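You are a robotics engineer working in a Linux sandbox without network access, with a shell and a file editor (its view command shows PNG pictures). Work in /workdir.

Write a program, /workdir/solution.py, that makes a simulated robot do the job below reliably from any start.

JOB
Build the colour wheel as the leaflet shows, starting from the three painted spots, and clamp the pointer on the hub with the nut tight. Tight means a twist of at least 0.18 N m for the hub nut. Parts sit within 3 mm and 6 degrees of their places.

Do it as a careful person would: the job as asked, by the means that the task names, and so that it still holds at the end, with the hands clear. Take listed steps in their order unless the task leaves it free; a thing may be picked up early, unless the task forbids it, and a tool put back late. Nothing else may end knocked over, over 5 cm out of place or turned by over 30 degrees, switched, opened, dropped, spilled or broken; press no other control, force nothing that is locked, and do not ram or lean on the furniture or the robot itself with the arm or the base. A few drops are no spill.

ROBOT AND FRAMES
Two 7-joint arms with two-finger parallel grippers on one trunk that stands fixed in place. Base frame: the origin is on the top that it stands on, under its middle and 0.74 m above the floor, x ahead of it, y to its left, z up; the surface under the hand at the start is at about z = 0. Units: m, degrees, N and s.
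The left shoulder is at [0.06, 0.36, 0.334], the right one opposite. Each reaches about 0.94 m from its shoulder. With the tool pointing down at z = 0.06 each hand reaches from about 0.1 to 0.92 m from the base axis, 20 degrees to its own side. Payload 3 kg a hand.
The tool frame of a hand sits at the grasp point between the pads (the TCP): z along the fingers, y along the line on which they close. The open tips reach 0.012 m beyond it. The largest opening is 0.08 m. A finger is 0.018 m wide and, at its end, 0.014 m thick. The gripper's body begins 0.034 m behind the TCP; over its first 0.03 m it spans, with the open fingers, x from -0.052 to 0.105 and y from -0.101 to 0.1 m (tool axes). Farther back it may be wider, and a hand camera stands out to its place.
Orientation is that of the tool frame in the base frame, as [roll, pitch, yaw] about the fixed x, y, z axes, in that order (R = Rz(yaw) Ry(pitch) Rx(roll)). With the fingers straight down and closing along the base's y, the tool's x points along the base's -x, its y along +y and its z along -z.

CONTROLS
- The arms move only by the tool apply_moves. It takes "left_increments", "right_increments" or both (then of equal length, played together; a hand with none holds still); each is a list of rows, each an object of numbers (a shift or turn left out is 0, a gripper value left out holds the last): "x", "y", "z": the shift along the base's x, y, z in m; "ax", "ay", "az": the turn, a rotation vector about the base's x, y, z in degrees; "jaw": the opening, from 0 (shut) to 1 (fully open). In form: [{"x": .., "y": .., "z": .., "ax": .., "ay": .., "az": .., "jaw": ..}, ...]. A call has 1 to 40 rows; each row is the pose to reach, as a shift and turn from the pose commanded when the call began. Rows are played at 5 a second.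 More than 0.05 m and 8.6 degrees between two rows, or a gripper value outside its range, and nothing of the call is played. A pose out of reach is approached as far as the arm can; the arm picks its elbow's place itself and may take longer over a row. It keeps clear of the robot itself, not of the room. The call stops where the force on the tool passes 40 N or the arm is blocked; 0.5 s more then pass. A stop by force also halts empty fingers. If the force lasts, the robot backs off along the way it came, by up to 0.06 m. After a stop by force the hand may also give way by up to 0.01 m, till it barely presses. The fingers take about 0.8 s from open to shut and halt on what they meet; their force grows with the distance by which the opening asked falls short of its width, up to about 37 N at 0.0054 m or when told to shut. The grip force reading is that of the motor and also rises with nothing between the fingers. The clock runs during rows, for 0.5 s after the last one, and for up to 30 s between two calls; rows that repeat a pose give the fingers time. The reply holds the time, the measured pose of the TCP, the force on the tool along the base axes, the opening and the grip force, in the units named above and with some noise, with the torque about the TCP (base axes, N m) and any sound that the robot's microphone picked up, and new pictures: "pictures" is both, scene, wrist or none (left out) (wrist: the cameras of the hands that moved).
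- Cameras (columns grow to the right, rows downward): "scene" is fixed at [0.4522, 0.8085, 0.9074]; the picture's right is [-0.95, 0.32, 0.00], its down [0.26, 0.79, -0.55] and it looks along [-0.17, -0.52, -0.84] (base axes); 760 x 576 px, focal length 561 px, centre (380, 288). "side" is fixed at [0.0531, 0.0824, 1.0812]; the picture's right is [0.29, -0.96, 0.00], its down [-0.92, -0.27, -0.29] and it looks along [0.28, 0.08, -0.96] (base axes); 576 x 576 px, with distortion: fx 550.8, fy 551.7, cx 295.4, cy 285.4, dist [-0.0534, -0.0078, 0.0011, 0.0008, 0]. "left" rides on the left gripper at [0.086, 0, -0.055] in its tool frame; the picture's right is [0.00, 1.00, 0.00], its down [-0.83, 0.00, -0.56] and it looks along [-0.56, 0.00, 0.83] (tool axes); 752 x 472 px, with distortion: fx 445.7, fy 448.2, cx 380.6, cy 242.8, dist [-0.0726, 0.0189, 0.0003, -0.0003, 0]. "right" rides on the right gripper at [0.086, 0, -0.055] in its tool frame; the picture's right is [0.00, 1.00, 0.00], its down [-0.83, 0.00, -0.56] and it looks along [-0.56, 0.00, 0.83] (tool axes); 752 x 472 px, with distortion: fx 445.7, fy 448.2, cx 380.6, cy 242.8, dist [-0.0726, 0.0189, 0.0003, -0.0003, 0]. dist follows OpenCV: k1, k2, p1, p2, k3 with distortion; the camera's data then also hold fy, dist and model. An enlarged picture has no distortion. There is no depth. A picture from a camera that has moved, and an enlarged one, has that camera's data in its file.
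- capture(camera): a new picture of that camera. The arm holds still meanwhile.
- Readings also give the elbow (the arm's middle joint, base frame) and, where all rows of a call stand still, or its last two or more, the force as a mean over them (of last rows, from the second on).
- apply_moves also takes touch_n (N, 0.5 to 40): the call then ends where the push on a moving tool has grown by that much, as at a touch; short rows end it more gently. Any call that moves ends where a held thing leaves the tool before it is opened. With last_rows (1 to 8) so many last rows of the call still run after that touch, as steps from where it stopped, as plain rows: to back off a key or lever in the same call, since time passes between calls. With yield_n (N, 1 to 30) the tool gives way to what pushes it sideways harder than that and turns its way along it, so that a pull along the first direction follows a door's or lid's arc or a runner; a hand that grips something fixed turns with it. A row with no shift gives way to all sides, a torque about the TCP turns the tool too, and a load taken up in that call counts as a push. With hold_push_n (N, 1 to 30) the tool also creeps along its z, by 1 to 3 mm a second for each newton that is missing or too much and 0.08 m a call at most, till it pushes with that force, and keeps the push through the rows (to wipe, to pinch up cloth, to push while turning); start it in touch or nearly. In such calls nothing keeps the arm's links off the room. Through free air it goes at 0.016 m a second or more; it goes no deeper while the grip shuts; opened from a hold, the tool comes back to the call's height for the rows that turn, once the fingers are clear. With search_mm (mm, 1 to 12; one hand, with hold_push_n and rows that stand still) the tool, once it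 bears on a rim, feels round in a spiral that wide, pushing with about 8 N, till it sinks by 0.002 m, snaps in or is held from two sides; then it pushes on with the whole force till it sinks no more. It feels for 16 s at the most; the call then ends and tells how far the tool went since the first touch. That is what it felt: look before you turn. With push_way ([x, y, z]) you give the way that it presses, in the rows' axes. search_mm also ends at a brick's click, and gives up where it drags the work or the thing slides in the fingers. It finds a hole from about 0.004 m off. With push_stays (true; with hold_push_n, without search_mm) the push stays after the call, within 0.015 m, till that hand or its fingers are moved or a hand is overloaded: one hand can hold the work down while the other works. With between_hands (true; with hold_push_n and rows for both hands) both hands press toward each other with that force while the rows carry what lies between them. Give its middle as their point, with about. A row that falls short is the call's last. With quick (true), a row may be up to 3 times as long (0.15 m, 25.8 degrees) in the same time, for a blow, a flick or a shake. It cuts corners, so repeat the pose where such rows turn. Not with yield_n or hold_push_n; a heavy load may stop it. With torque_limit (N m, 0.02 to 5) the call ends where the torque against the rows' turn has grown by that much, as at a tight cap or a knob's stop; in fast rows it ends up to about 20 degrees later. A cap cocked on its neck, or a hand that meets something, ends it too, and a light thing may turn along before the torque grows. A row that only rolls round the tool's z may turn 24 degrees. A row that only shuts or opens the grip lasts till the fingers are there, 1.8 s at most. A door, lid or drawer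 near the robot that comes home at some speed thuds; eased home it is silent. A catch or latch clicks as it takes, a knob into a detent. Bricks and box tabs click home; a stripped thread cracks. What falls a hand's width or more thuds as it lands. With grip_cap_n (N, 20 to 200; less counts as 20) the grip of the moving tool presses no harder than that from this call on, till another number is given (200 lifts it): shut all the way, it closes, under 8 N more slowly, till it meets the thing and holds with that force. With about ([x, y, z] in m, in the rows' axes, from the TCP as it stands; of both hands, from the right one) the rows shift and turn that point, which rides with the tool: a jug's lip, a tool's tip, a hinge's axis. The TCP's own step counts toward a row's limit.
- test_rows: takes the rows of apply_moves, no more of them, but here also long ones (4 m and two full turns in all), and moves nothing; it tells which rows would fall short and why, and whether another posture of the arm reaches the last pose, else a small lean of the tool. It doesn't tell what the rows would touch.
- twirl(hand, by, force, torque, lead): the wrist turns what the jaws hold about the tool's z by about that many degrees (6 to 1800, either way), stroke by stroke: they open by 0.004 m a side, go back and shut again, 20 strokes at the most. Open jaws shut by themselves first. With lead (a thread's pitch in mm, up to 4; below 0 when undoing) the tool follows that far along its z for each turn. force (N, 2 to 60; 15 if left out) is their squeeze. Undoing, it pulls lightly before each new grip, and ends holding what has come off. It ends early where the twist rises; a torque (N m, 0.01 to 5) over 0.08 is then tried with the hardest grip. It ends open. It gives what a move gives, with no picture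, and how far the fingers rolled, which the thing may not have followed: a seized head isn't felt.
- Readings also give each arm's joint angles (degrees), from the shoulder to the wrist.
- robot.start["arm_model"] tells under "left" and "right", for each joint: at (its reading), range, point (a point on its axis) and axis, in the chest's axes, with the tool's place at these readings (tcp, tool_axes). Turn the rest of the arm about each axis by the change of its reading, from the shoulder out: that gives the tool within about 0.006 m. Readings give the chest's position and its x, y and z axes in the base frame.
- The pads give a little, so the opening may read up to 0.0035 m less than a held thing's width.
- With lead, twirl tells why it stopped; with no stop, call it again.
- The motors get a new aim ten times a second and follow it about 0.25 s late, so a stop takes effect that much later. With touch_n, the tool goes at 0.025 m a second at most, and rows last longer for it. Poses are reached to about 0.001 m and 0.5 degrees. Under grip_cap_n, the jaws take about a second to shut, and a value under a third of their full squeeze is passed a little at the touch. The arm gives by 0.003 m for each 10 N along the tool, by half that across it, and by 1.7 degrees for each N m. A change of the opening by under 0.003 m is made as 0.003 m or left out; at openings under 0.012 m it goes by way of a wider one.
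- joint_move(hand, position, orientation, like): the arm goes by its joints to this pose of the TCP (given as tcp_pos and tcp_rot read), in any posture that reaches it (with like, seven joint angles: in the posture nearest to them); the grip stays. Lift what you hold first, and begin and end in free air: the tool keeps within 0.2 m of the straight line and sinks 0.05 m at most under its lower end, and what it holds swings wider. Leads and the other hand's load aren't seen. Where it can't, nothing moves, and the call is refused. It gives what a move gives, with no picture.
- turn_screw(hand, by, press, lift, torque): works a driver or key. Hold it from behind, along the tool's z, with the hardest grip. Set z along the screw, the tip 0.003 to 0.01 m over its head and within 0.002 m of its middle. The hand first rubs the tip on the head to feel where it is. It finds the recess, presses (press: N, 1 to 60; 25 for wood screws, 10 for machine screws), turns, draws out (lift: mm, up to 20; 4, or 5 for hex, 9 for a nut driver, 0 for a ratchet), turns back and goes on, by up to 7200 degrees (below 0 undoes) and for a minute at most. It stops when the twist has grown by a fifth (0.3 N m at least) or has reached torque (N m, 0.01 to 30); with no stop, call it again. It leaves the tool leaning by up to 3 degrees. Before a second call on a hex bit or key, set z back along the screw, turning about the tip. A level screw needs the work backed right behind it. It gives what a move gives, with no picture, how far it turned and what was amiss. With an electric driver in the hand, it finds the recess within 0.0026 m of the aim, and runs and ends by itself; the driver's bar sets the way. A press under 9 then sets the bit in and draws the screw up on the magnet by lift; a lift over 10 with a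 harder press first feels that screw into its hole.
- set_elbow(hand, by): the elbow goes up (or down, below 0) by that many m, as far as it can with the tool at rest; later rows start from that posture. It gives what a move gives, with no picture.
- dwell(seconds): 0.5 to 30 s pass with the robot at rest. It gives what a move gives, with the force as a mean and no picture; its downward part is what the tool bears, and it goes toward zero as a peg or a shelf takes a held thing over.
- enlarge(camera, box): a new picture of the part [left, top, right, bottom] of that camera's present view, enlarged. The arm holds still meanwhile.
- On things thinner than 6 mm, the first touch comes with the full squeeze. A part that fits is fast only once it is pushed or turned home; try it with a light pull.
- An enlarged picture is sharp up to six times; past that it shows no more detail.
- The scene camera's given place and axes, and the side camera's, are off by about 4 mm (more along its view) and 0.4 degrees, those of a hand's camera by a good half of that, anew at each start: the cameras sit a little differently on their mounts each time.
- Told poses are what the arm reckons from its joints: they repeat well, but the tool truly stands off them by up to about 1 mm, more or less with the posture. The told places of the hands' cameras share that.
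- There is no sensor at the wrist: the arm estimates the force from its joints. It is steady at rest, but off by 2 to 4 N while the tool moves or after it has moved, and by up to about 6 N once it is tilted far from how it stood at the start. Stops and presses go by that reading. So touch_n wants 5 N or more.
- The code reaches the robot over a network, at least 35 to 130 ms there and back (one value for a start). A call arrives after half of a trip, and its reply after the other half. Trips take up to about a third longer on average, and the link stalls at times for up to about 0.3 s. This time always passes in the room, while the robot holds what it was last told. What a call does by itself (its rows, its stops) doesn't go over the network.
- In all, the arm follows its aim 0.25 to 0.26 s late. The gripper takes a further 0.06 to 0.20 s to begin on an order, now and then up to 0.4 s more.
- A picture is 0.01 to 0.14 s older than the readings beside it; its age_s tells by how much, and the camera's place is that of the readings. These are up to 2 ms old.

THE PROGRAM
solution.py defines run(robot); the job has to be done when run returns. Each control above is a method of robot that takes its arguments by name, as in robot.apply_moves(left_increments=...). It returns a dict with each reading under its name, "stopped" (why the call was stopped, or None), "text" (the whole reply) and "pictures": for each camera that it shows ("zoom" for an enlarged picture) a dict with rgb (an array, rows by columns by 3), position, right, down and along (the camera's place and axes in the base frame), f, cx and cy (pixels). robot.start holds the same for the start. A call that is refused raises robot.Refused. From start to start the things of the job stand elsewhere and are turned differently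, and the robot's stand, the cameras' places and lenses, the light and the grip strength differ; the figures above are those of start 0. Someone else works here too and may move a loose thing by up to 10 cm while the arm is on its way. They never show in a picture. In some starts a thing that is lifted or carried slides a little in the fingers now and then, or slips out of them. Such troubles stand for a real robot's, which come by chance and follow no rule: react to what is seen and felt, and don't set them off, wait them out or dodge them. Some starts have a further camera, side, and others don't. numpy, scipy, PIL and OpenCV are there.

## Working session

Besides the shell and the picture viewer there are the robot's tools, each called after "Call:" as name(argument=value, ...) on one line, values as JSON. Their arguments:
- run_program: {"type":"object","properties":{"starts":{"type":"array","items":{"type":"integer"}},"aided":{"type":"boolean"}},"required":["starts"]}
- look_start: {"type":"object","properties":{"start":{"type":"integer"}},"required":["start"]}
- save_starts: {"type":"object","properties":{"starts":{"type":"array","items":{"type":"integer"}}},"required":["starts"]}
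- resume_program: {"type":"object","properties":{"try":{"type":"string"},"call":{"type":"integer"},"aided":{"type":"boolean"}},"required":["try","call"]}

Start 0 reads:
clock: 0.0
left_tcp_pos: [0.3523, 0.4526, 0.2924]
left_tcp_rot: [179.9, -0.1, 179.9]
left_contact_force: [0.0, 0.0, 0.0]
left_ft_torque: [0.0, 0.0, 0.0]
left_opening: 0.0801
left_grip_force: 0.0
left_joint angles: [4.4, -45.7, -22.0, 162.5, -17.7, 62.2, -2.9]
left_elbow: [-0.1101, 0.4041, 0.6101]
right_tcp_pos: [0.5809, 0.0298, 0.2674]
right_tcp_rot: [-180.0, 0.0, -180.0]
right_contact_force: [0.0, 0.0, 0.0]
right_ft_torque: [0.0, 0.0, 0.0]
right_opening: 0.0801
right_grip_force: 0.0
right_joint angles: [32.4, 21.1, 4.9, 99.6, -2.1, 59.4, 38.1]
right_elbow: [0.2169, -0.2521, 0.5989]
chest position: [0.0001, 0.0001, 0.334]
chest axes: [[1.0, -0.0002, 0.0], [0.0002, 1.0, 0.0], [0.0, 0.0, 1.0]]
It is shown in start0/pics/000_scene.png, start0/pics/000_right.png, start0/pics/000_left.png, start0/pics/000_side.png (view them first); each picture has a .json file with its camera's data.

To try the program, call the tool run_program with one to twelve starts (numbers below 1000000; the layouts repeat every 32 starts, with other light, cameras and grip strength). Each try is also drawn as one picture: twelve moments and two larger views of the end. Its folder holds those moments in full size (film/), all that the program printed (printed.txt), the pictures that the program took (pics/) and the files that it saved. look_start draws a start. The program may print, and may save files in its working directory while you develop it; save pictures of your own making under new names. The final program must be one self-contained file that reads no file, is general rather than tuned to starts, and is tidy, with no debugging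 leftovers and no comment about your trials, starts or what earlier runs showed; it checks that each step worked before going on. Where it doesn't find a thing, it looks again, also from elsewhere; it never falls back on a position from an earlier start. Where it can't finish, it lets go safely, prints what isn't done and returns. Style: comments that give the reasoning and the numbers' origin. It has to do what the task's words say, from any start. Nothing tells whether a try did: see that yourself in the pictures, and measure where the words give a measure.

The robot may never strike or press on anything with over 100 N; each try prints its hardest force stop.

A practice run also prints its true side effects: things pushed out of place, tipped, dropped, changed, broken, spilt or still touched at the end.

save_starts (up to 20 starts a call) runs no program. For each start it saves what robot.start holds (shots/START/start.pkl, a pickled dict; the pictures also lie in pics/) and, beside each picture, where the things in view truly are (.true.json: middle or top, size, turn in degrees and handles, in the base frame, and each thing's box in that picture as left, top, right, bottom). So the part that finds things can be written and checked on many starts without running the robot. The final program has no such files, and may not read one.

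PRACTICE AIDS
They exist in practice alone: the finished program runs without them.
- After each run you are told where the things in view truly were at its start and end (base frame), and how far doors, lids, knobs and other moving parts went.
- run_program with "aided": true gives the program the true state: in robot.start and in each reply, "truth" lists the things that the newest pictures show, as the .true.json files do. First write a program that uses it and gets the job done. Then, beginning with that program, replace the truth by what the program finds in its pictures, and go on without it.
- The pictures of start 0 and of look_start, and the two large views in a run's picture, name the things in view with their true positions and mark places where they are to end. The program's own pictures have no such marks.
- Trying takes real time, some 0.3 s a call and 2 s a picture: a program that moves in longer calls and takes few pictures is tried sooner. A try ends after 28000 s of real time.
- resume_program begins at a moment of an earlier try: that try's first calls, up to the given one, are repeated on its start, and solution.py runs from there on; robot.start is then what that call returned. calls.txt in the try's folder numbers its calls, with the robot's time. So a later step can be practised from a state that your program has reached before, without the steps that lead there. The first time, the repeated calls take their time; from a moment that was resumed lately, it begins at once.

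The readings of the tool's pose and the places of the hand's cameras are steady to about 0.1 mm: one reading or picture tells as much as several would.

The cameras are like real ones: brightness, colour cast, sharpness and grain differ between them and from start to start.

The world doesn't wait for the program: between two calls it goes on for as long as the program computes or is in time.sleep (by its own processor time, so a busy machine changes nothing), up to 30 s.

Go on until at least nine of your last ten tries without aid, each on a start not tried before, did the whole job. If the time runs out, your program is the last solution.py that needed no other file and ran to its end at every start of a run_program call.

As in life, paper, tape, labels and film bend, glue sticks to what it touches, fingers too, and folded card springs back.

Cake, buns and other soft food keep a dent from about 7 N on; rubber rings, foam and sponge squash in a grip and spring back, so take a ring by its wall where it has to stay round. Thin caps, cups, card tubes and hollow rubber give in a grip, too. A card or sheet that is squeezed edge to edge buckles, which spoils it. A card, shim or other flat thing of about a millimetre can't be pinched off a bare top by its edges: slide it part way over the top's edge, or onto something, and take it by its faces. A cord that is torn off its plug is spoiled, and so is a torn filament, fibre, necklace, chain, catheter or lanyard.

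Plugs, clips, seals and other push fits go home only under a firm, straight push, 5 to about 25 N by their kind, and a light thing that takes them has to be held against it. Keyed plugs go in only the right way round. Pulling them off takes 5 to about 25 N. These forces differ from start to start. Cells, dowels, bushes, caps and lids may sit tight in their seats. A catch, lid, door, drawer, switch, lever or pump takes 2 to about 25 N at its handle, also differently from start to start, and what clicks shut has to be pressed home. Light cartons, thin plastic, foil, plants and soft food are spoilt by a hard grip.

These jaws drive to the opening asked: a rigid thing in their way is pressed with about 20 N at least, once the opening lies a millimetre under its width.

```bash
cd /workdir; ls -laR . | head -50; for f in start0/pics/*.json; do echo $f; cat $f; echo; done; nproc; free -g
```

```text
.:
total 16
drwxr-xr-x  4 agent agent 4096 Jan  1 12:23 .
drwxr-xr-x 22 root  root  4096 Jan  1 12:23 ..
drwxr-xr-x  2 agent agent 4096 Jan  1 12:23 pics
drwxr-xr-x  3 agent agent 4096 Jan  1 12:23 start0

./pics:
total 8
drwxr-xr-x 2 agent agent 4096 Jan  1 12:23 .
drwxr-xr-x 4 agent agent 4096 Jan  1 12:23 ..

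./start0:
total 12
drwxr-xr-x 3 agent agent 4096 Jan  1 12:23 .
drwxr-xr-x 4 agent agent 4096 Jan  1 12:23 ..
drwxr-xr-x 2 agent agent 4096 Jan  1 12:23 pics

./start0/pics:
total 2140
drwxr-xr-x 2 agent agent   4096 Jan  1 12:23 .
drwxr-xr-x 3 agent agent   4096 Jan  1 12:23 ..
-rw-r--r-- 1 agent agent    272 Jan  1  1970 000_left.json
-rw-r--r-- 1 agent agent 486384 Jan  1  1970 000_left.png
-rw-r--r-- 1 agent agent    275 Jan  1  1970 000_right.json
-rw-r--r-- 1 agent agent 550406 Jan  1  1970 000_right.png
-rw-r--r-- 1 agent agent    194 Jan  1  1970 000_scene.json
-rw-r--r-- 1 agent agent 617534 Jan  1  1970 000_scene.png
-rw-r--r-- 1 agent agent    277 Jan  1  1970 000_side.json
-rw-r--r-- 1 agent agent 504131 Jan  1  1970 000_side.png
start0/pics/000_left.json
{"position": [0.2671, 0.4521, 0.347], "right": [0.0021, 1.0, 0.0009], "down": [0.8269, -0.0022, 0.5623], "along": [0.5623, -0.0004, -0.827], "f": 445.7, "cx": 380.6, "cy": 242.8, "fy": 448.2, "dist": [-0.0726, 0.0189, 0.0003, -0.0003, 0], "model": "radial", "age_s": 0.09}
start0/pics/000_right.json
{"position": [0.4963, 0.0302, 0.3224], "right": [0.0017, 1.0, -0.0007], "down": [0.8263, -0.001, 0.5632], "along": [0.5632, -0.0015, -0.8263], "f": 445.7, "cx": 380.6, "cy": 242.8, "fy": 448.2, "dist": [-0.0726, 0.0189, 0.0003, -0.0003, 0], "model": "radial", "age_s": 0.106}
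start0/pics/000_scene.json
{"position": [0.4522, 0.8085, 0.9074], "right": [-0.9491, 0.315, 0.0], "down": [0.2631, 0.7927, -0.55], "along": [-0.1733, -0.522, -0.8352], "f": 560.8, "cx": 380.0, "cy": 288.0, "age_s": 0.089}
start0/pics/000_side.json
{"position": [0.0531, 0.0824, 1.0812], "right": [0.2869, -0.9579, 0.0], "down": [-0.9159, -0.2743, -0.2931], "along": [0.2807, 0.0841, -0.9561], "f": 550.8, "cx": 295.4, "cy": 285.4, "fy": 551.7, "dist": [-0.0534, -0.0078, 0.0011, 0.0008, 0], "model": "radial", "age_s": 0.098}
2
               total        used        free      shared  buff/cache   available
Mem:               3           0           3           0           0           3
Swap:              0           0           0
```

View /workdir/start0/pics/000_scene.png

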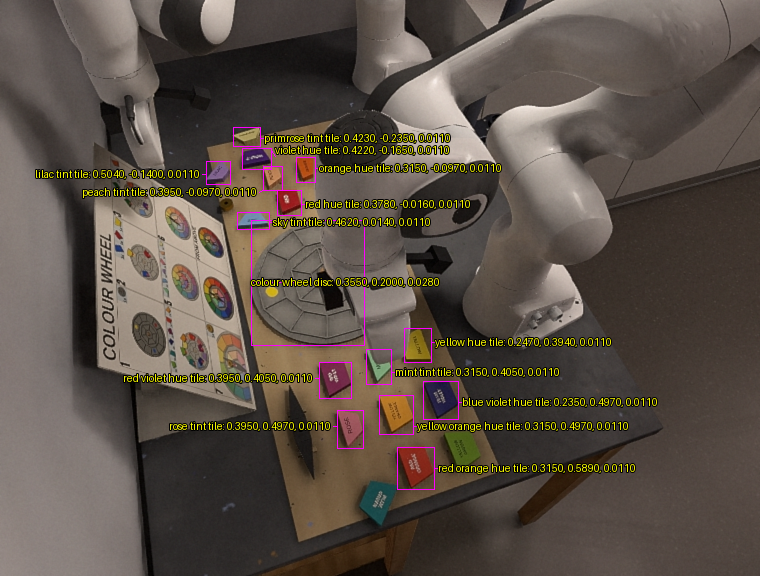

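View /workdir/start0/pics/000_right.png

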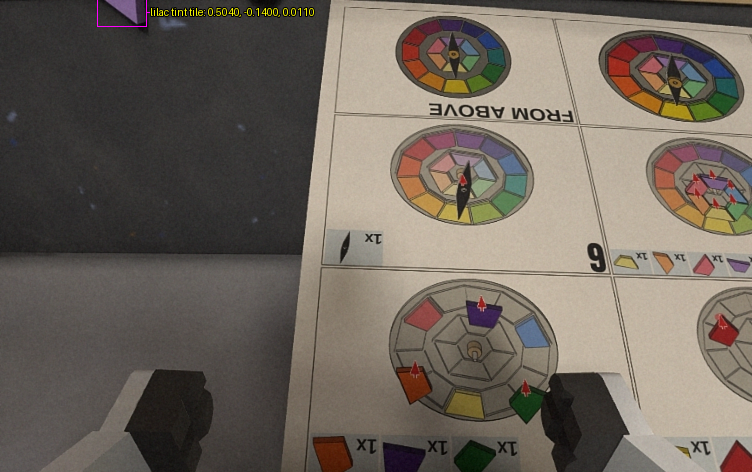

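View /workdir/start0/pics/000_left.png

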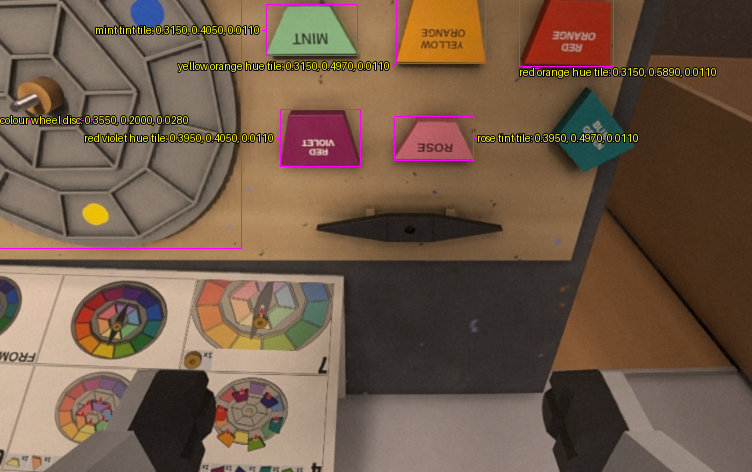

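View /workdir/start0/pics/000_side.png

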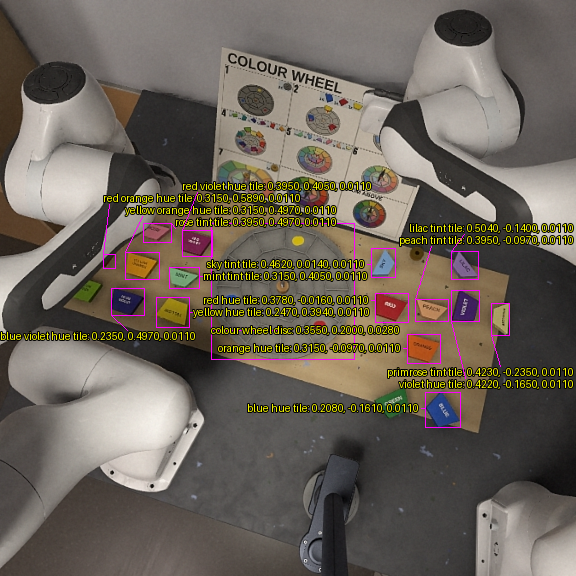

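Call:
save_starts(starts=[0,1,2,3,4,5,6,7,8,9,10,11,12,13,14,15])

```text
shots/0: start.pkl, pics/000_scene.true.json, pics/000_right.true.json, pics/000_left.true.json, pics/000_side.true.json
shots/1: start.pkl, pics/000_scene.true.json, pics/000_right.true.json, pics/000_left.true.json, pics/000_side.true.json
shots/2: start.pkl, pics/000_scene.true.json, pics/000_right.true.json, pics/000_left.true.json, pics/000_side.true.json
shots/3: start.pkl, pics/000_scene.true.json, pics/000_right.true.json, pics/000_left.true.json, pics/000_side.true.json
shots/4: start.pkl, pics/000_scene.true.json, pics/000_right.true.json, pics/000_left.true.json, pics/000_side.true.json
shots/5: start.pkl, pics/000_scene.true.json, pics/000_right.true.json, pics/000_left.true.json, pics/000_side.true.json
shots/6: start.pkl, pics/000_scene.true.json, pics/000_right.true.json, pics/000_left.true.json, pics/000_side.true.json
shots/7: start.pkl, pics/000_scene.true.json, pics/000_right.true.json, pics/000_left.true.json, pics/000_side.true.json
shots/8: start.pkl, pics/000_scene.true.json, pics/000_right.true.json, pics/000_left.true.json, pics/000_side.true.json
shots/9: start.pkl, pics/000_scene.true.json, pics/000_right.true.json, pics/000_left.true.json, pics/000_side.true.json
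shots/10: start.pkl, pics/000_scene.true.json, pics/000_right.true.json, pics/000_left.true.json, pics/000_side.true.json
shots/11: start.pkl, pics/000_scene.true.json, pics/000_right.true.json, pics/000_left.true.json, pics/000_side.true.json
shots/12: start.pkl, pics/000_scene.true.json, pics/000_right.true.json, pics/000_left.true.json, pics/000_side.true.json
shots/13: start.pkl, pics/000_scene.true.json, pics/000_right.true.json, pics/000_left.true.json, pics/000_side.true.json
shots/14: start.pkl, pics/000_scene.true.json, pics/000_right.true.json, pics/000_left.true.json, pics/000_side.true.json
shots/15: start.pkl, pics/000_scene.true.json, pics/000_right.true.json, pics/000_left.true.json, pics/000_side.true.json
```

Call:
look_start(start=1)

```text
clock: 0.0
left_tcp_pos: [0.0687, 0.7796, 0.2766]
left_tcp_rot: [-179.9, 0.0, 180.0]
left_contact_force: [0.0, 0.0, 0.0]
left_ft_torque: [0.0, 0.0, 0.0]
left_opening: 0.0801
left_grip_force: 0.1
left_joint angles: [-89.9, -17.9, 1.1, 146.8, 0.4, 51.2, -89.1]
left_elbow: [0.062, 0.3409, 0.6599]
right_tcp_pos: [0.4794, 0.0756, 0.2484]
right_tcp_rot: [180.0, 0.0, 179.9]
right_contact_force: [0.0, 0.0, 0.0]
right_ft_torque: [0.0, 0.0, 0.0]
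right_opening: 0.0801
right_grip_force: 0.1
right_joint angles: [42.2, 14.7, 4.1, 112.1, -1.3, 53.2, 47.0]
right_elbow: [0.1739, -0.2479, 0.6188]
chest position: [0.0001, 0.0, 0.3342]
chest axes: [[1.0, -0.0002, 0.0], [0.0002, 1.0, 0.0], [0.0, 0.0, 1.0]]
pictures: runs/002_start1/pics/000_scene.png, runs/002_start1/pics/000_right.png, runs/002_start1/pics/000_left.png, runs/002_start1/pics/000_side.png
```

```bash
cd /workdir; ls shots/0 shots/0/pics; cat shots/0/pics/000_side.true.json; echo; python3 -c "
import pickle
d=pickle.load(open('shots/0/start.pkl','rb'))
for k,v in d.items():
    if k=='pictures':
        for c,p in v.items(): print(c,{a:(b if a!='rgb' else b.shape) for a,b in p.items()})
    else: print(k,repr(v))
"
```

```text
shots/0:
pics
start.pkl

shots/0/pics:
000_left.json
000_left.png
000_left.true.json
000_right.json
000_right.png
000_right.true.json
000_scene.json
000_scene.png
000_scene.true.json
000_side.json
000_side.png
000_side.true.json
{"time_s": 0.0, "things": [{"name": "colour wheel disc", "centre": [0.355, 0.2, 0.028], "size": [0.288, 0.288, 0.048], "yaw": -90.0, "tilt": 0, "foot_top_z": [0.004, 0.052], "box": [211, 223, 354, 359]}, {"name": "primrose tint tile", "centre": [0.423, -0.235, 0.011], "size": [0.065, 0.031, 0.013], "yaw": -173.0, "tilt": 0, "foot_top_z": [0.004, 0.017], "box": [491, 303, 509, 335]}, {"name": "peach tint tile", "centre": [0.395, -0.097, 0.011], "size": [0.065, 0.031, 0.013], "yaw": -90.0, "tilt": 0, "foot_top_z": [0.004, 0.017], "box": [415, 299, 448, 321]}, {"name": "rose tint tile", "centre": [0.395, 0.497, 0.011], "size": [0.065, 0.031, 0.013], "yaw": -90.0, "tilt": 0, "foot_top_z": [0.004, 0.017], "box": [143, 223, 171, 242]}, {"name": "lilac tint tile", "centre": [0.504, -0.14, 0.011], "size": [0.065, 0.031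, 0.013], "yaw": -131.0, "tilt": 0, "foot_top_z": [0.004, 0.017], "box": [451, 251, 478, 279]}, {"name": "sky tint tile", "centre": [0.462, 0.014, 0.011], "size": [0.065, 0.031, 0.013], "yaw": -12.0, "tilt": 0, "foot_top_z": [0.004, 0.017], "box": [371, 248, 395, 277]}, {"name": "mint tint tile", "centre": [0.315, 0.405, 0.011], "size": [0.065, 0.031, 0.013], "yaw": -90.0, "tilt": 0, "foot_top_z": [0.004, 0.017], "box": [169, 267, 199, 288]}, {"name": "yellow hue tile", "centre": [0.247, 0.394, 0.011], "size": [0.064, 0.042, 0.013], "yaw": 87.0, "tilt": 0, "foot_top_z": [0.004, 0.017], "box": [156, 297, 189, 327]}, {"name": "yellow orange hue tile", "centre": [0.315, 0.497, 0.011], "size": [0.064, 0.042, 0.013], "yaw": -90.0, "tilt": 0, "foot_top_z": [0.004, 0.017], "box": [125, 252, 159, 279]}, {"name": "orange hue tile", "centre": [0.315, -0.097, 0.011], "size": [0.064, 0.042, 0.013], "yaw": -90.0, "tilt": 0, "foot_top_z": [0.004, 0.017], "box": [407, 334, 440, 363]}, {"name": "red orange hue tile", "centre": [0.315, 0.589, 0.011], "size": [0.064, 0.042, 0.013], "yaw": -90.0, "tilt": 0, "foot_top_z": [0.004, 0.017], "box": [103, 254, 115, 268]}, {"name": "red hue tile", "centre": [0.378, -0.016, 0.011], "size": [0.064, 0.042, 0.013], "yaw": -92.0, "tilt": 0, "foot_top_z": [0.004, 0.017], "box": [375, 293, 408, 322]}, {"name": "red violet hue tile", "centre": [0.395, 0.405, 0.011], "size": [0.064, 0.042, 0.013], "yaw": -90.0, "tilt": 0, "foot_top_z": [0.004, 0.017], "box": [182, 230, 212, 256]}, {"name": "violet hue tile", "centre": [0.422, -0.165, 0.011], "size": [0.064, 0.042, 0.013], "yaw": -2.0, "tilt": 0, "foot_top_z": [0.004, 0.017], "box": [451, 290, 479, 321]}, {"name": "blue violet hue tile", "centre": [0.235, 0.497, 0.011], "size": [0.064, 0.042, 0.013], "yaw":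 -90.0, "tilt": 0, "foot_top_z": [0.004, 0.017], "box": [111, 288, 144, 315]}, {"name": "blue hue tile", "centre": [0.208, -0.161, 0.011], "size": [0.064, 0.042, 0.013], "yaw": -134.0, "tilt": 0, "foot_top_z": [0.004, 0.017], "box": [425, 392, 460, 427]}]}
stopped None
text 'clock: 0.0\nleft_tcp_pos: [0.3523, 0.4526, 0.2924]\nleft_tcp_rot: [179.9, -0.1, 179.9]\nleft_contact_force: [0.0, 0.0, 0.0]\nleft_ft_torque: [0.0, 0.0, 0.0]\nleft_opening: 0.0801\nleft_grip_force: 0.0\nleft_joint angles: [4.4, -45.7, -22.0, 162.5, -17.7, 62.2, -2.9]\nleft_elbow: [-0.1101, 0.4041, 0.6101]\nright_tcp_pos: [0.5809, 0.0298, 0.2674]\nright_tcp_rot: [-180.0, 0.0, -180.0]\nright_contact_force: [0.0, 0.0, 0.0]\nright_ft_torque: [0.0, 0.0, 0.0]\nright_opening: 0.0801\nright_grip_force: 0.0\nright_joint angles: [32.4, 21.1, 4.9, 99.6, -2.1, 59.4, 38.1]\nright_elbow: [0.2169, -0.2521, 0.5989]\nchest position: [0.0001, 0.0001, 0.334]\nchest axes: [[1.0, -0.0002, 0.0], [0.0002, 1.0, 0.0], [0.0, 0.0, 1.0]]'
clock 0.0
left_tcp_pos [0.3523, 0.4526, 0.2924]
left_tcp_rot [179.9, -0.1, 179.9]
left_contact_force [0.0, 0.0, 0.0]
left_ft_torque [0.0, 0.0, 0.0]
left_opening 0.0801
left_grip_force 0.0
left_joint angles [4.4, -45.7, -22.0, 162.5, -17.7, 62.2, -2.9]
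left_elbow [-0.1101, 0.4041, 0.6101]
right_tcp_pos [0.5809, 0.0298, 0.2674]
right_tcp_rot [-180.0, 0.0, -180.0]
right_contact_force [0.0, 0.0, 0.0]
right_ft_torque [0.0, 0.0, 0.0]
right_opening 0.0801
right_grip_force 0.0
right_joint angles [32.4, 21.1, 4.9, 99.6, -2.1, 59.4, 38.1]
right_elbow [0.2169, -0.2521, 0.5989]
chest position [0.0001, 0.0001, 0.334]
chest axes [[1.0, -0.0002, 0.0], [0.0002, 1.0, 0.0], [0.0, 0.0, 1.0]]
scene {'position': array([0.4522, 0.8085, 0.9074]), 'right': array([-0.9491,  0.315 ,  0.    ]), 'down': array([ 0.2631,  0.7927, -0.55  ]), 'along': array([-0.1733, -0.522 , -0.8352]), 'f': 560.8, 'cx': 380.0, 'cy': 288.0, 'age_s': 0.089, 'rgb': (576, 760, 3)}
right {'position': array([0.4963, 0.0302, 0.3224]), 'right': array([ 1.7e-03,  1.0e+00, -7.0e-04]), 'down': array([ 0.8263, -0.001 ,  0.5632]), 'along': array([ 0.5632, -0.0015, -0.8263]), 'f': 445.7, 'cx': 380.6, 'cy': 242.8, 'fy': 448.2, 'dist': array([-0.0726,  0.0189,  0.0003, -0.0003,  0.    ]), 'model': 'radial', 'age_s': 0.106, 'rgb': (472, 752, 3)}
left {'position': array([0.2671, 0.4521, 0.347 ]), 'right': array([2.1e-03, 1.0e+00, 9.0e-04]), 'down': array([ 0.8269, -0.0022,  0.5623]), 'along': array([ 5.623e-01, -4.000e-04, -8.270e-01]), 'f': 445.7, 'cx': 380.6, 'cy': 242.8, 'fy': 448.2, 'dist': array([-0.0726,  0.0189,  0.0003, -0.0003,  0.    ]), 'model': 'radial', 'age_s': 0.09, 'rgb': (472, 752, 3)}
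side {'position': array([0.0531, 0.0824, 1.0812]), 'right': array([ 0.2869, -0.9579,  0.    ]), 'down': array([-0.9159, -0.2743, -0.2931]), 'along': array([ 0.2807,  0.0841, -0.9561]), 'f': 550.8, 'cx': 295.4, 'cy': 285.4, 'fy': 551.7, 'dist': array([-0.0534, -0.0078,  0.0011,  0.0008,  0.    ]), 'model': 'radial', 'age_s': 0.098, 'rgb': (576, 576, 3)}
arm_model {'left': {'at': [4.45, -45.68, -22.01, 162.54, -17.74, 62.23, -2.88], 'range': [[-164.0, 164.0], [-99.0, 99.0], [-164.0, 164.0], [6.0, 174.0], [-164.0, 164.0], [-33.0, 179.0], [-209.0, 119.0]], 'point': [[0.06, 0.36, 0.0], [0.06, 0.36, 0.0], [-0.1654, 0.3775, 0.2208], [-0.1097, 0.4042, 0.2755], [0.2648, 0.448, 0.1655], [0.2648, 0.448, 0.1655], [0.3525, 0.4524, 0.0584]], 'axis': [[0.0, 0.0, -1.0], [0.0776, 0.997, 0.0], [0.7133, -0.0555, -0.6987], [-0.1891, 0.9446, -0.2681], [-0.8829, -0.0441, 0.4674], [-0.0492, 0.9988, 0.0013], [0.0018, -0.0012, 1.0]], 'slides': [False, False, False, False, False, False, False], 'tcp': [0.3523, 0.4525, -0.0416], 'tool_axes': [[-1.0, 0.0011, 0.0018], [0.0011, 1.0, 0.0012], [-0.0018, 0.0012, -1.0]]}, 'right': {'at': [32.44, 21.12, 4.94, 99.59, -2.06, 59.41, 38.11], 'range': [[-164.0, 164.0], [-99.0, 99.0], [-164.0, 164.0], [6.0, 174.0], [-164.0, 164.0], [-33.0, 179.0], [-209.0, 119.0]], 'point': [[0.06, -0.36, 0.0], [0.06, -0.36, 0.0], [0.1561, -0.2989, 0.2948], [0.217, -0.2518, 0.2652], [0.5119, -0.0243, 0.1406], [0.5119, -0.0243, 0.1406], [0.5811, 0.03, 0.0336]], 'axis': [[0.0, 0.0, 1.0], [-0.5365, 0.8439, 0.0], [0.304, 0.1933, 0.9329], [-0.6022, 0.7977, 0.031], [0.6772, 0.5311, -0.5092], [-0.6171, 0.7869, 0.0001], [-0.0004, -0.0002, -1.0]], 'slides': [False, False, False, False, False, False, False], 'tcp': [0.5811, 0.03, -0.0664], 'tool_axes': [[-1.0, 0.0002, 0.0004], [0.0002, 1.0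, -0.0002], [-0.0004, -0.0002, -1.0]]}}
```

View /workdir/runs/002_start1/pics/000_scene.png

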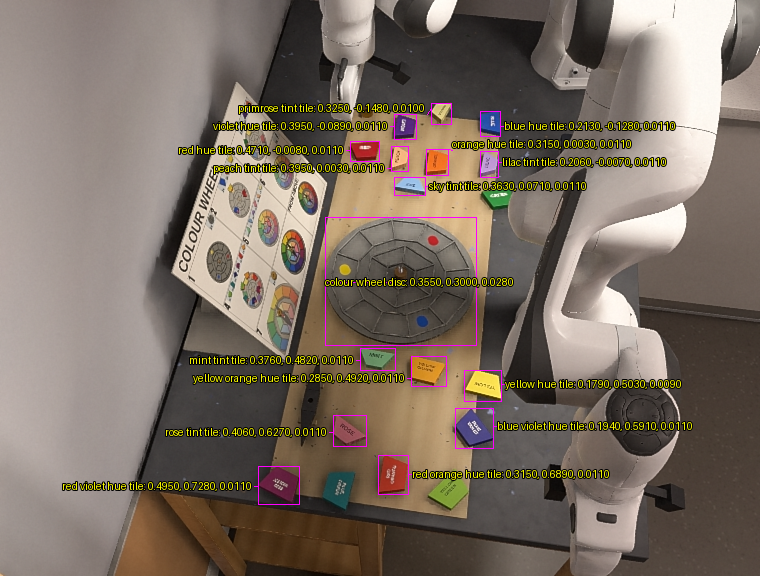

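View /workdir/runs/002_start1/pics/000_side.png

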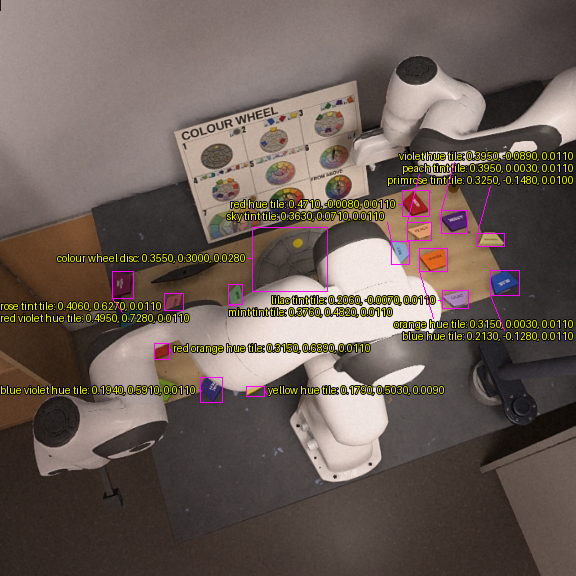

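Call:
save_starts(starts=[16,17,18,19,20,21,22,23,24,25,26,27,28,29,30,31])

```text
shots/16: start.pkl, pics/000_scene.true.json, pics/000_right.true.json, pics/000_left.true.json, pics/000_side.true.json
shots/17: start.pkl, pics/000_scene.true.json, pics/000_right.true.json, pics/000_left.true.json, pics/000_side.true.json
shots/18: start.pkl, pics/000_scene.true.json, pics/000_right.true.json, pics/000_left.true.json, pics/000_side.true.json
shots/19: start.pkl, pics/000_scene.true.json, pics/000_right.true.json, pics/000_left.true.json, pics/000_side.true.json
shots/20: start.pkl, pics/000_scene.true.json, pics/000_right.true.json, pics/000_left.true.json, pics/000_side.true.json
shots/21: start.pkl, pics/000_scene.true.json, pics/000_right.true.json, pics/000_left.true.json, pics/000_side.true.json
shots/22: start.pkl, pics/000_scene.true.json, pics/000_right.true.json, pics/000_left.true.json, pics/000_side.true.json
shots/23: start.pkl, pics/000_scene.true.json, pics/000_right.true.json, pics/000_left.true.json, pics/000_side.true.json
shots/24: start.pkl, pics/000_scene.true.json, pics/000_right.true.json, pics/000_left.true.json, pics/000_side.true.json
shots/25: start.pkl, pics/000_scene.true.json, pics/000_right.true.json, pics/000_left.true.json, pics/000_side.true.json
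shots/26: start.pkl, pics/000_scene.true.json, pics/000_right.true.json, pics/000_left.true.json, pics/000_side.true.json
shots/27: start.pkl, pics/000_scene.true.json, pics/000_right.true.json, pics/000_left.true.json, pics/000_side.true.json
shots/28: start.pkl, pics/000_scene.true.json, pics/000_right.true.json, pics/000_left.true.json, pics/000_side.true.json
shots/29: start.pkl, pics/000_scene.true.json, pics/000_right.true.json, pics/000_left.true.json, pics/000_side.true.json
shots/30: start.pkl, pics/000_scene.true.json, pics/000_right.true.json, pics/000_left.true.json, pics/000_side.true.json
shots/31: start.pkl, pics/000_scene.true.json, pics/000_right.true.json, pics/000_left.true.json, pics/000_side.true.json
```

```bash
cd /workdir; mkdir -p dev view; cat > dev/mont.py <<'E'
import pickle,json,glob,numpy as np,cv2,os
from PIL import Image
for k in range(4):
    ims=[]
    for s in range(k*8,k*8+8):
        d=pickle.load(open(f'shots/{s}/start.pkl','rb'))
        im=d['pictures']['scene']['rgb'].copy()
        im=cv2.resize(im,(500,379),interpolation=cv2.INTER_AREA)
        cv2.putText(im,str(s),(5,25),0,0.9,(255,255,0),2)
        ims.append(im)
    Image.fromarray(np.vstack([np.hstack(ims[:4]),np.hstack(ims[4:])])).save(f'view/m{k}.png')
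for s in range(32):
    d=pickle.load(open(f'shots/{s}/start.pkl','rb'))
    T={}
    for f in glob.glob(f'shots/{s}/pics/*.true.json'):
        for t in json.load(open(f))['things']: T[t['name']]=t
    print(s,list(d['pictures']),{c:p['rgb'].shape[:2] for c,p in d['pictures'].items()},d['left_tcp_pos'],d['right_tcp_pos'],d['text'].split('chest position')[1][:30].split('\n')[0], len(T), T.get('colour wheel disc',{}).get('centre'),T.get('colour wheel disc',{}).get('yaw'),T.get('colour wheel disc',{}).get('size'))
E
python3 dev/mont.py
```

```text
0 ['scene', 'right', 'left', 'side'] {'scene': (576, 760), 'right': (472, 752), 'left': (472, 752), 'side': (576, 576)} [0.3523, 0.4526, 0.2924] [0.5809, 0.0298, 0.2674] : [0.0001, 0.0001, 0.334] 16 [0.355, 0.2, 0.028] -90.0 [0.288, 0.288, 0.048]
1 ['scene', 'right', 'left', 'side'] {'scene': (576, 760), 'right': (472, 752), 'left': (472, 752), 'side': (576, 576)} [0.0687, 0.7796, 0.2766] [0.4794, 0.0756, 0.2484] : [0.0001, 0.0, 0.3342] 16 [0.355, 0.3, 0.028] -90.0 [0.288, 0.288, 0.048]
2 ['scene', 'right', 'left', 'side'] {'scene': (576, 760), 'right': (472, 752), 'left': (472, 752), 'side': (576, 576)} [0.4411, 0.4916, 0.3512] [0.6188, 0.0632, 0.2423] : [0.0, -0.0, 0.3339] 16 [0.355, 0.2, 0.028] -90.0 [0.288, 0.288, 0.048]
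3 ['scene', 'right', 'left', 'side'] {'scene': (576, 760), 'right': (472, 752), 'left': (472, 752), 'side': (576, 576)} [0.3647, 0.5646, 0.2893] [0.4855, 0.0025, 0.3034] : [0.0, 0.0, 0.3342] 16 [0.352, 0.191, 0.028] -90.0 [0.288, 0.288, 0.048]
4 ['scene', 'right', 'left', 'side'] {'scene': (576, 760), 'right': (472, 752), 'left': (472, 752), 'side': (576, 576)} [0.3728, 0.5586, 0.2528] [0.5526, 0.0914, 0.3198] : [-0.0001, 0.0001, 0.3339] 16 [0.305, 0.25, 0.028] -90.0 [0.288, 0.288, 0.048]
5 ['scene', 'right', 'left', 'side'] {'scene': (576, 760), 'right': (472, 752), 'left': (472, 752), 'side': (576, 576)} [0.3875, 0.5491, 0.249] [0.4852, 0.0114, 0.3385] : [-0.0, 0.0001, 0.334] 16 [0.355, 0.3, 0.028] -90.0 [0.288, 0.288, 0.048]
6 ['scene', 'right', 'left', 'side'] {'scene': (576, 760), 'right': (472, 752), 'left': (472, 752), 'side': (576, 576)} [0.469, 0.5129, 0.282] [0.5566, 0.0584, 0.3473] : [0.0002, 0.0, 0.3342] 16 [0.355, 0.3, 0.028] -90.0 [0.288, 0.288, 0.048]
7 ['scene', 'right', 'left', 'side'] {'scene': (576, 760), 'right': (472, 752), 'left': (472, 752), 'side': (576, 576)} [0.456, 0.4933, 0.2633] [0.5485, 0.0603, 0.329] : [-0.0001, 0.0001, 0.3342] 16 [0.34, 0.296, 0.028] -90.0 [0.288, 0.288, 0.048]
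8 ['scene', 'right', 'left', 'side'] {'scene': (576, 760), 'right': (472, 752), 'left': (472, 752), 'side': (576, 576)} [0.3599, 0.5291, 0.33] [0.5693, 0.0709, 0.2925] : [-0.0, 0.0, 0.334] 16 [0.272, 0.208, 0.028] 90.0 [0.288, 0.288, 0.048]
9 ['scene', 'right', 'left', 'side'] {'scene': (576, 760), 'right': (472, 752), 'left': (472, 752), 'side': (576, 576)} [0.4012, 0.5557, 0.3338] [0.4775, 0.0875, 0.3508] : [0.0001, -0.0001, 0.334] 16 [0.355, 0.25, 0.028] -90.0 [0.288, 0.288, 0.048]
10 ['scene', 'right', 'left', 'side'] {'scene': (576, 760), 'right': (472, 752), 'left': (472, 752), 'side': (576, 576)} [0.3916, 0.545, 0.2723] [0.5553, 0.0673, 0.3159] : [0.0, -0.0001, 0.3341] 16 [0.355, 0.2, 0.028] -90.0 [0.288, 0.288, 0.048]
11 ['scene', 'right', 'left', 'side'] {'scene': (576, 760), 'right': (472, 752), 'left': (472, 752), 'side': (576, 576)} [0.451, 0.4925, 0.2536] [0.5647, 0.0779, 0.3457] : [0.0001, -0.0001, 0.334] 16 [0.355, 0.2, 0.028] -90.0 [0.288, 0.288, 0.048]
12 ['scene', 'right', 'left', 'side'] {'scene': (576, 760), 'right': (472, 752), 'left': (472, 752), 'side': (576, 576)} [0.4454, 0.5114, 0.3515] [0.5612, 0.0373, 0.3177] : [0.0, 0.0002, 0.3341] 16 [0.355, 0.2, 0.028] -90.0 [0.288, 0.288, 0.048]
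13 ['scene', 'right', 'left', 'side'] {'scene': (576, 760), 'right': (472, 752), 'left': (472, 752), 'side': (576, 576)} [0.3706, 0.4389, 0.2574] [0.6179, 0.0375, 0.2845] : [-0.0002, -0.0002, 0.334] 16 [0.355, 0.2, 0.028] -90.0 [0.288, 0.288, 0.048]
14 ['scene', 'right', 'left', 'side'] {'scene': (576, 760), 'right': (472, 752), 'left': (472, 752), 'side': (576, 576)} [0.3582, 0.466, 0.3027] [0.549, 0.108, 0.3353] : [0.0, -0.0001, 0.334] 16 [0.355, 0.2, 0.028] -90.0 [0.288, 0.288, 0.048]
15 ['scene', 'right', 'left', 'side'] {'scene': (576, 760), 'right': (472, 752), 'left': (472, 752), 'side': (576, 576)} [0.447, 0.5143, 0.3512] [0.561, 0.0345, 0.2771] : [0.0, -0.0001, 0.334] 16 [0.355, 0.2, 0.028] -90.0 [0.288, 0.288, 0.048]
16 ['scene', 'right', 'left', 'side'] {'scene': (576, 760), 'right': (472, 752), 'left': (472, 752), 'side': (576, 576)} [0.3444, 0.5214, 0.3253] [0.5491, 0.1105, 0.3157] : [0.0001, -0.0001, 0.334] 16 [0.351, 0.289, 0.028] -90.0 [0.288, 0.288, 0.048]
17 ['scene', 'right', 'left', 'side'] {'scene': (576, 760), 'right': (472, 752), 'left': (472, 752), 'side': (576, 576)} [0.345, 0.5047, 0.2845] [0.484, 0.0342, 0.2679] : [-0.0001, -0.0, 0.334] 16 [0.355, 0.2, 0.028] -90.0 [0.288, 0.288, 0.048]
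18 ['scene', 'right', 'left', 'side'] {'scene': (576, 760), 'right': (472, 752), 'left': (472, 752), 'side': (576, 576)} [0.3765, 0.5295, 0.2593] [0.6018, 0.0139, 0.3388] : [0.0001, 0.0001, 0.3339] 16 [0.355, 0.2, 0.028] -90.0 [0.288, 0.288, 0.048]
19 ['scene', 'right', 'left', 'side'] {'scene': (576, 760), 'right': (472, 752), 'left': (472, 752), 'side': (576, 576)} [0.335, 0.4305, 0.3436] [0.5586, 0.0382, 0.3397] : [-0.0002, 0.0, 0.334] 16 [0.33, 0.28, 0.028] -88.0 [0.288, 0.288, 0.048]
20 ['scene', 'right', 'left', 'side'] {'scene': (576, 760), 'right': (472, 752), 'left': (472, 752), 'side': (576, 576)} [0.4451, 0.503, 0.3331] [0.4768, 0.091, 0.2432] : [0.0001, -0.0001, 0.3341] 16 [0.305, 0.3, 0.028] -90.0 [0.288, 0.288, 0.048]
21 ['scene', 'right', 'left', 'side'] {'scene': (576, 760), 'right': (472, 752), 'left': (472, 752), 'side': (576, 576)} [0.4261, 0.5195, 0.3378] [0.5641, 0.1107, 0.3044] : [-0.0001, 0.0001, 0.334] 16 [0.341, 0.25, 0.028] -91.0 [0.288, 0.288, 0.048]
22 ['scene', 'right', 'left', 'side'] {'scene': (576, 760), 'right': (472, 752), 'left': (472, 752), 'side': (576, 576)} [0.3489, 0.5066, 0.2983] [0.5565, 0.0612, 0.3473] : [-0.0001, 0.0, 0.334] 16 [0.355, 0.25, 0.028] -90.0 [0.288, 0.288, 0.048]
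23 ['scene', 'right', 'left', 'side'] {'scene': (576, 760), 'right': (472, 752), 'left': (472, 752), 'side': (576, 576)} [0.4529, 0.5297, 0.3368] [0.5333, 0.0665, 0.2633] : [0.0, -0.0002, 0.3339] 16 [0.305, 0.2, 0.028] -90.0 [0.288, 0.288, 0.048]
24 ['scene', 'right', 'left', 'side'] {'scene': (576, 760), 'right': (472, 752), 'left': (472, 752), 'side': (576, 576)} [0.3193, 0.4429, 0.31] [0.5492, 0.1094, 0.3296] : [-0.0, -0.0001, 0.334] 16 [0.355, 0.2, 0.028] -90.0 [0.288, 0.288, 0.048]
25 ['scene', 'right', 'left', 'side'] {'scene': (576, 760), 'right': (472, 752), 'left': (472, 752), 'side': (576, 576)} [0.4017, 0.4561, 0.2751] [0.5363, 0.0229, 0.3026] : [0.0002, 0.0001, 0.3341] 16 [0.355, 0.2, 0.028] -90.0 [0.288, 0.288, 0.048]
26 ['scene', 'right', 'left', 'side'] {'scene': (576, 760), 'right': (472, 752), 'left': (472, 752), 'side': (576, 576)} [0.3934, 0.4209, 0.2754] [0.5571, 0.0576, 0.3472] : [-0.0001, 0.0001, 0.3339] 16 [0.312, 0.298, 0.028] -1.0 [0.288, 0.288, 0.048]
27 ['scene', 'right', 'left', 'side'] {'scene': (576, 760), 'right': (472, 752), 'left': (472, 752), 'side': (576, 576)} [0.4317, 0.4926, 0.351] [0.5533, 0.031, 0.2443] : [0.0001, 0.0001, 0.3338] 16 [0.34, 0.183, 0.028] -91.0 [0.288, 0.288, 0.048]
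28 ['scene', 'right', 'left', 'side'] {'scene': (576, 760), 'right': (472, 752), 'left': (472, 752), 'side': (576, 576)} [0.3829, 0.5278, 0.2949] [0.5168, 0.0988, 0.344] : [0.0, -0.0001, 0.3339] 16 [0.336, 0.186, 0.028] -88.0 [0.288, 0.288, 0.048]
29 ['scene', 'right', 'left', 'side'] {'scene': (576, 760), 'right': (472, 752), 'left': (472, 752), 'side': (576, 576)} [0.3692, 0.5206, 0.269] [0.577, 0.0494, 0.2632] : [-0.0001, -0.0001, 0.3341] 16 [0.355, 0.2, 0.028] -90.0 [0.288, 0.288, 0.048]
30 ['scene', 'right', 'left', 'side'] {'scene': (576, 760), 'right': (472, 752), 'left': (472, 752), 'side': (576, 576)} [0.4179, 0.4318, 0.3483] [0.5756, 0.053, 0.3179] : [0.0001, -0.0, 0.334] 16 [0.349, 0.201, 0.028] -90.0 [0.288, 0.288, 0.048]
31 ['scene', 'right', 'left', 'side'] {'scene': (576, 760), 'right': (472, 752), 'left': (472, 752), 'side': (576, 576)} [0.4089, 0.5154, 0.3242] [0.6129, 0.0208, 0.3348] : [-0.0002, -0.0001, 0.3338] 16 [0.355, 0.3, 0.028] -90.0 [0.288, 0.288, 0.048]
```

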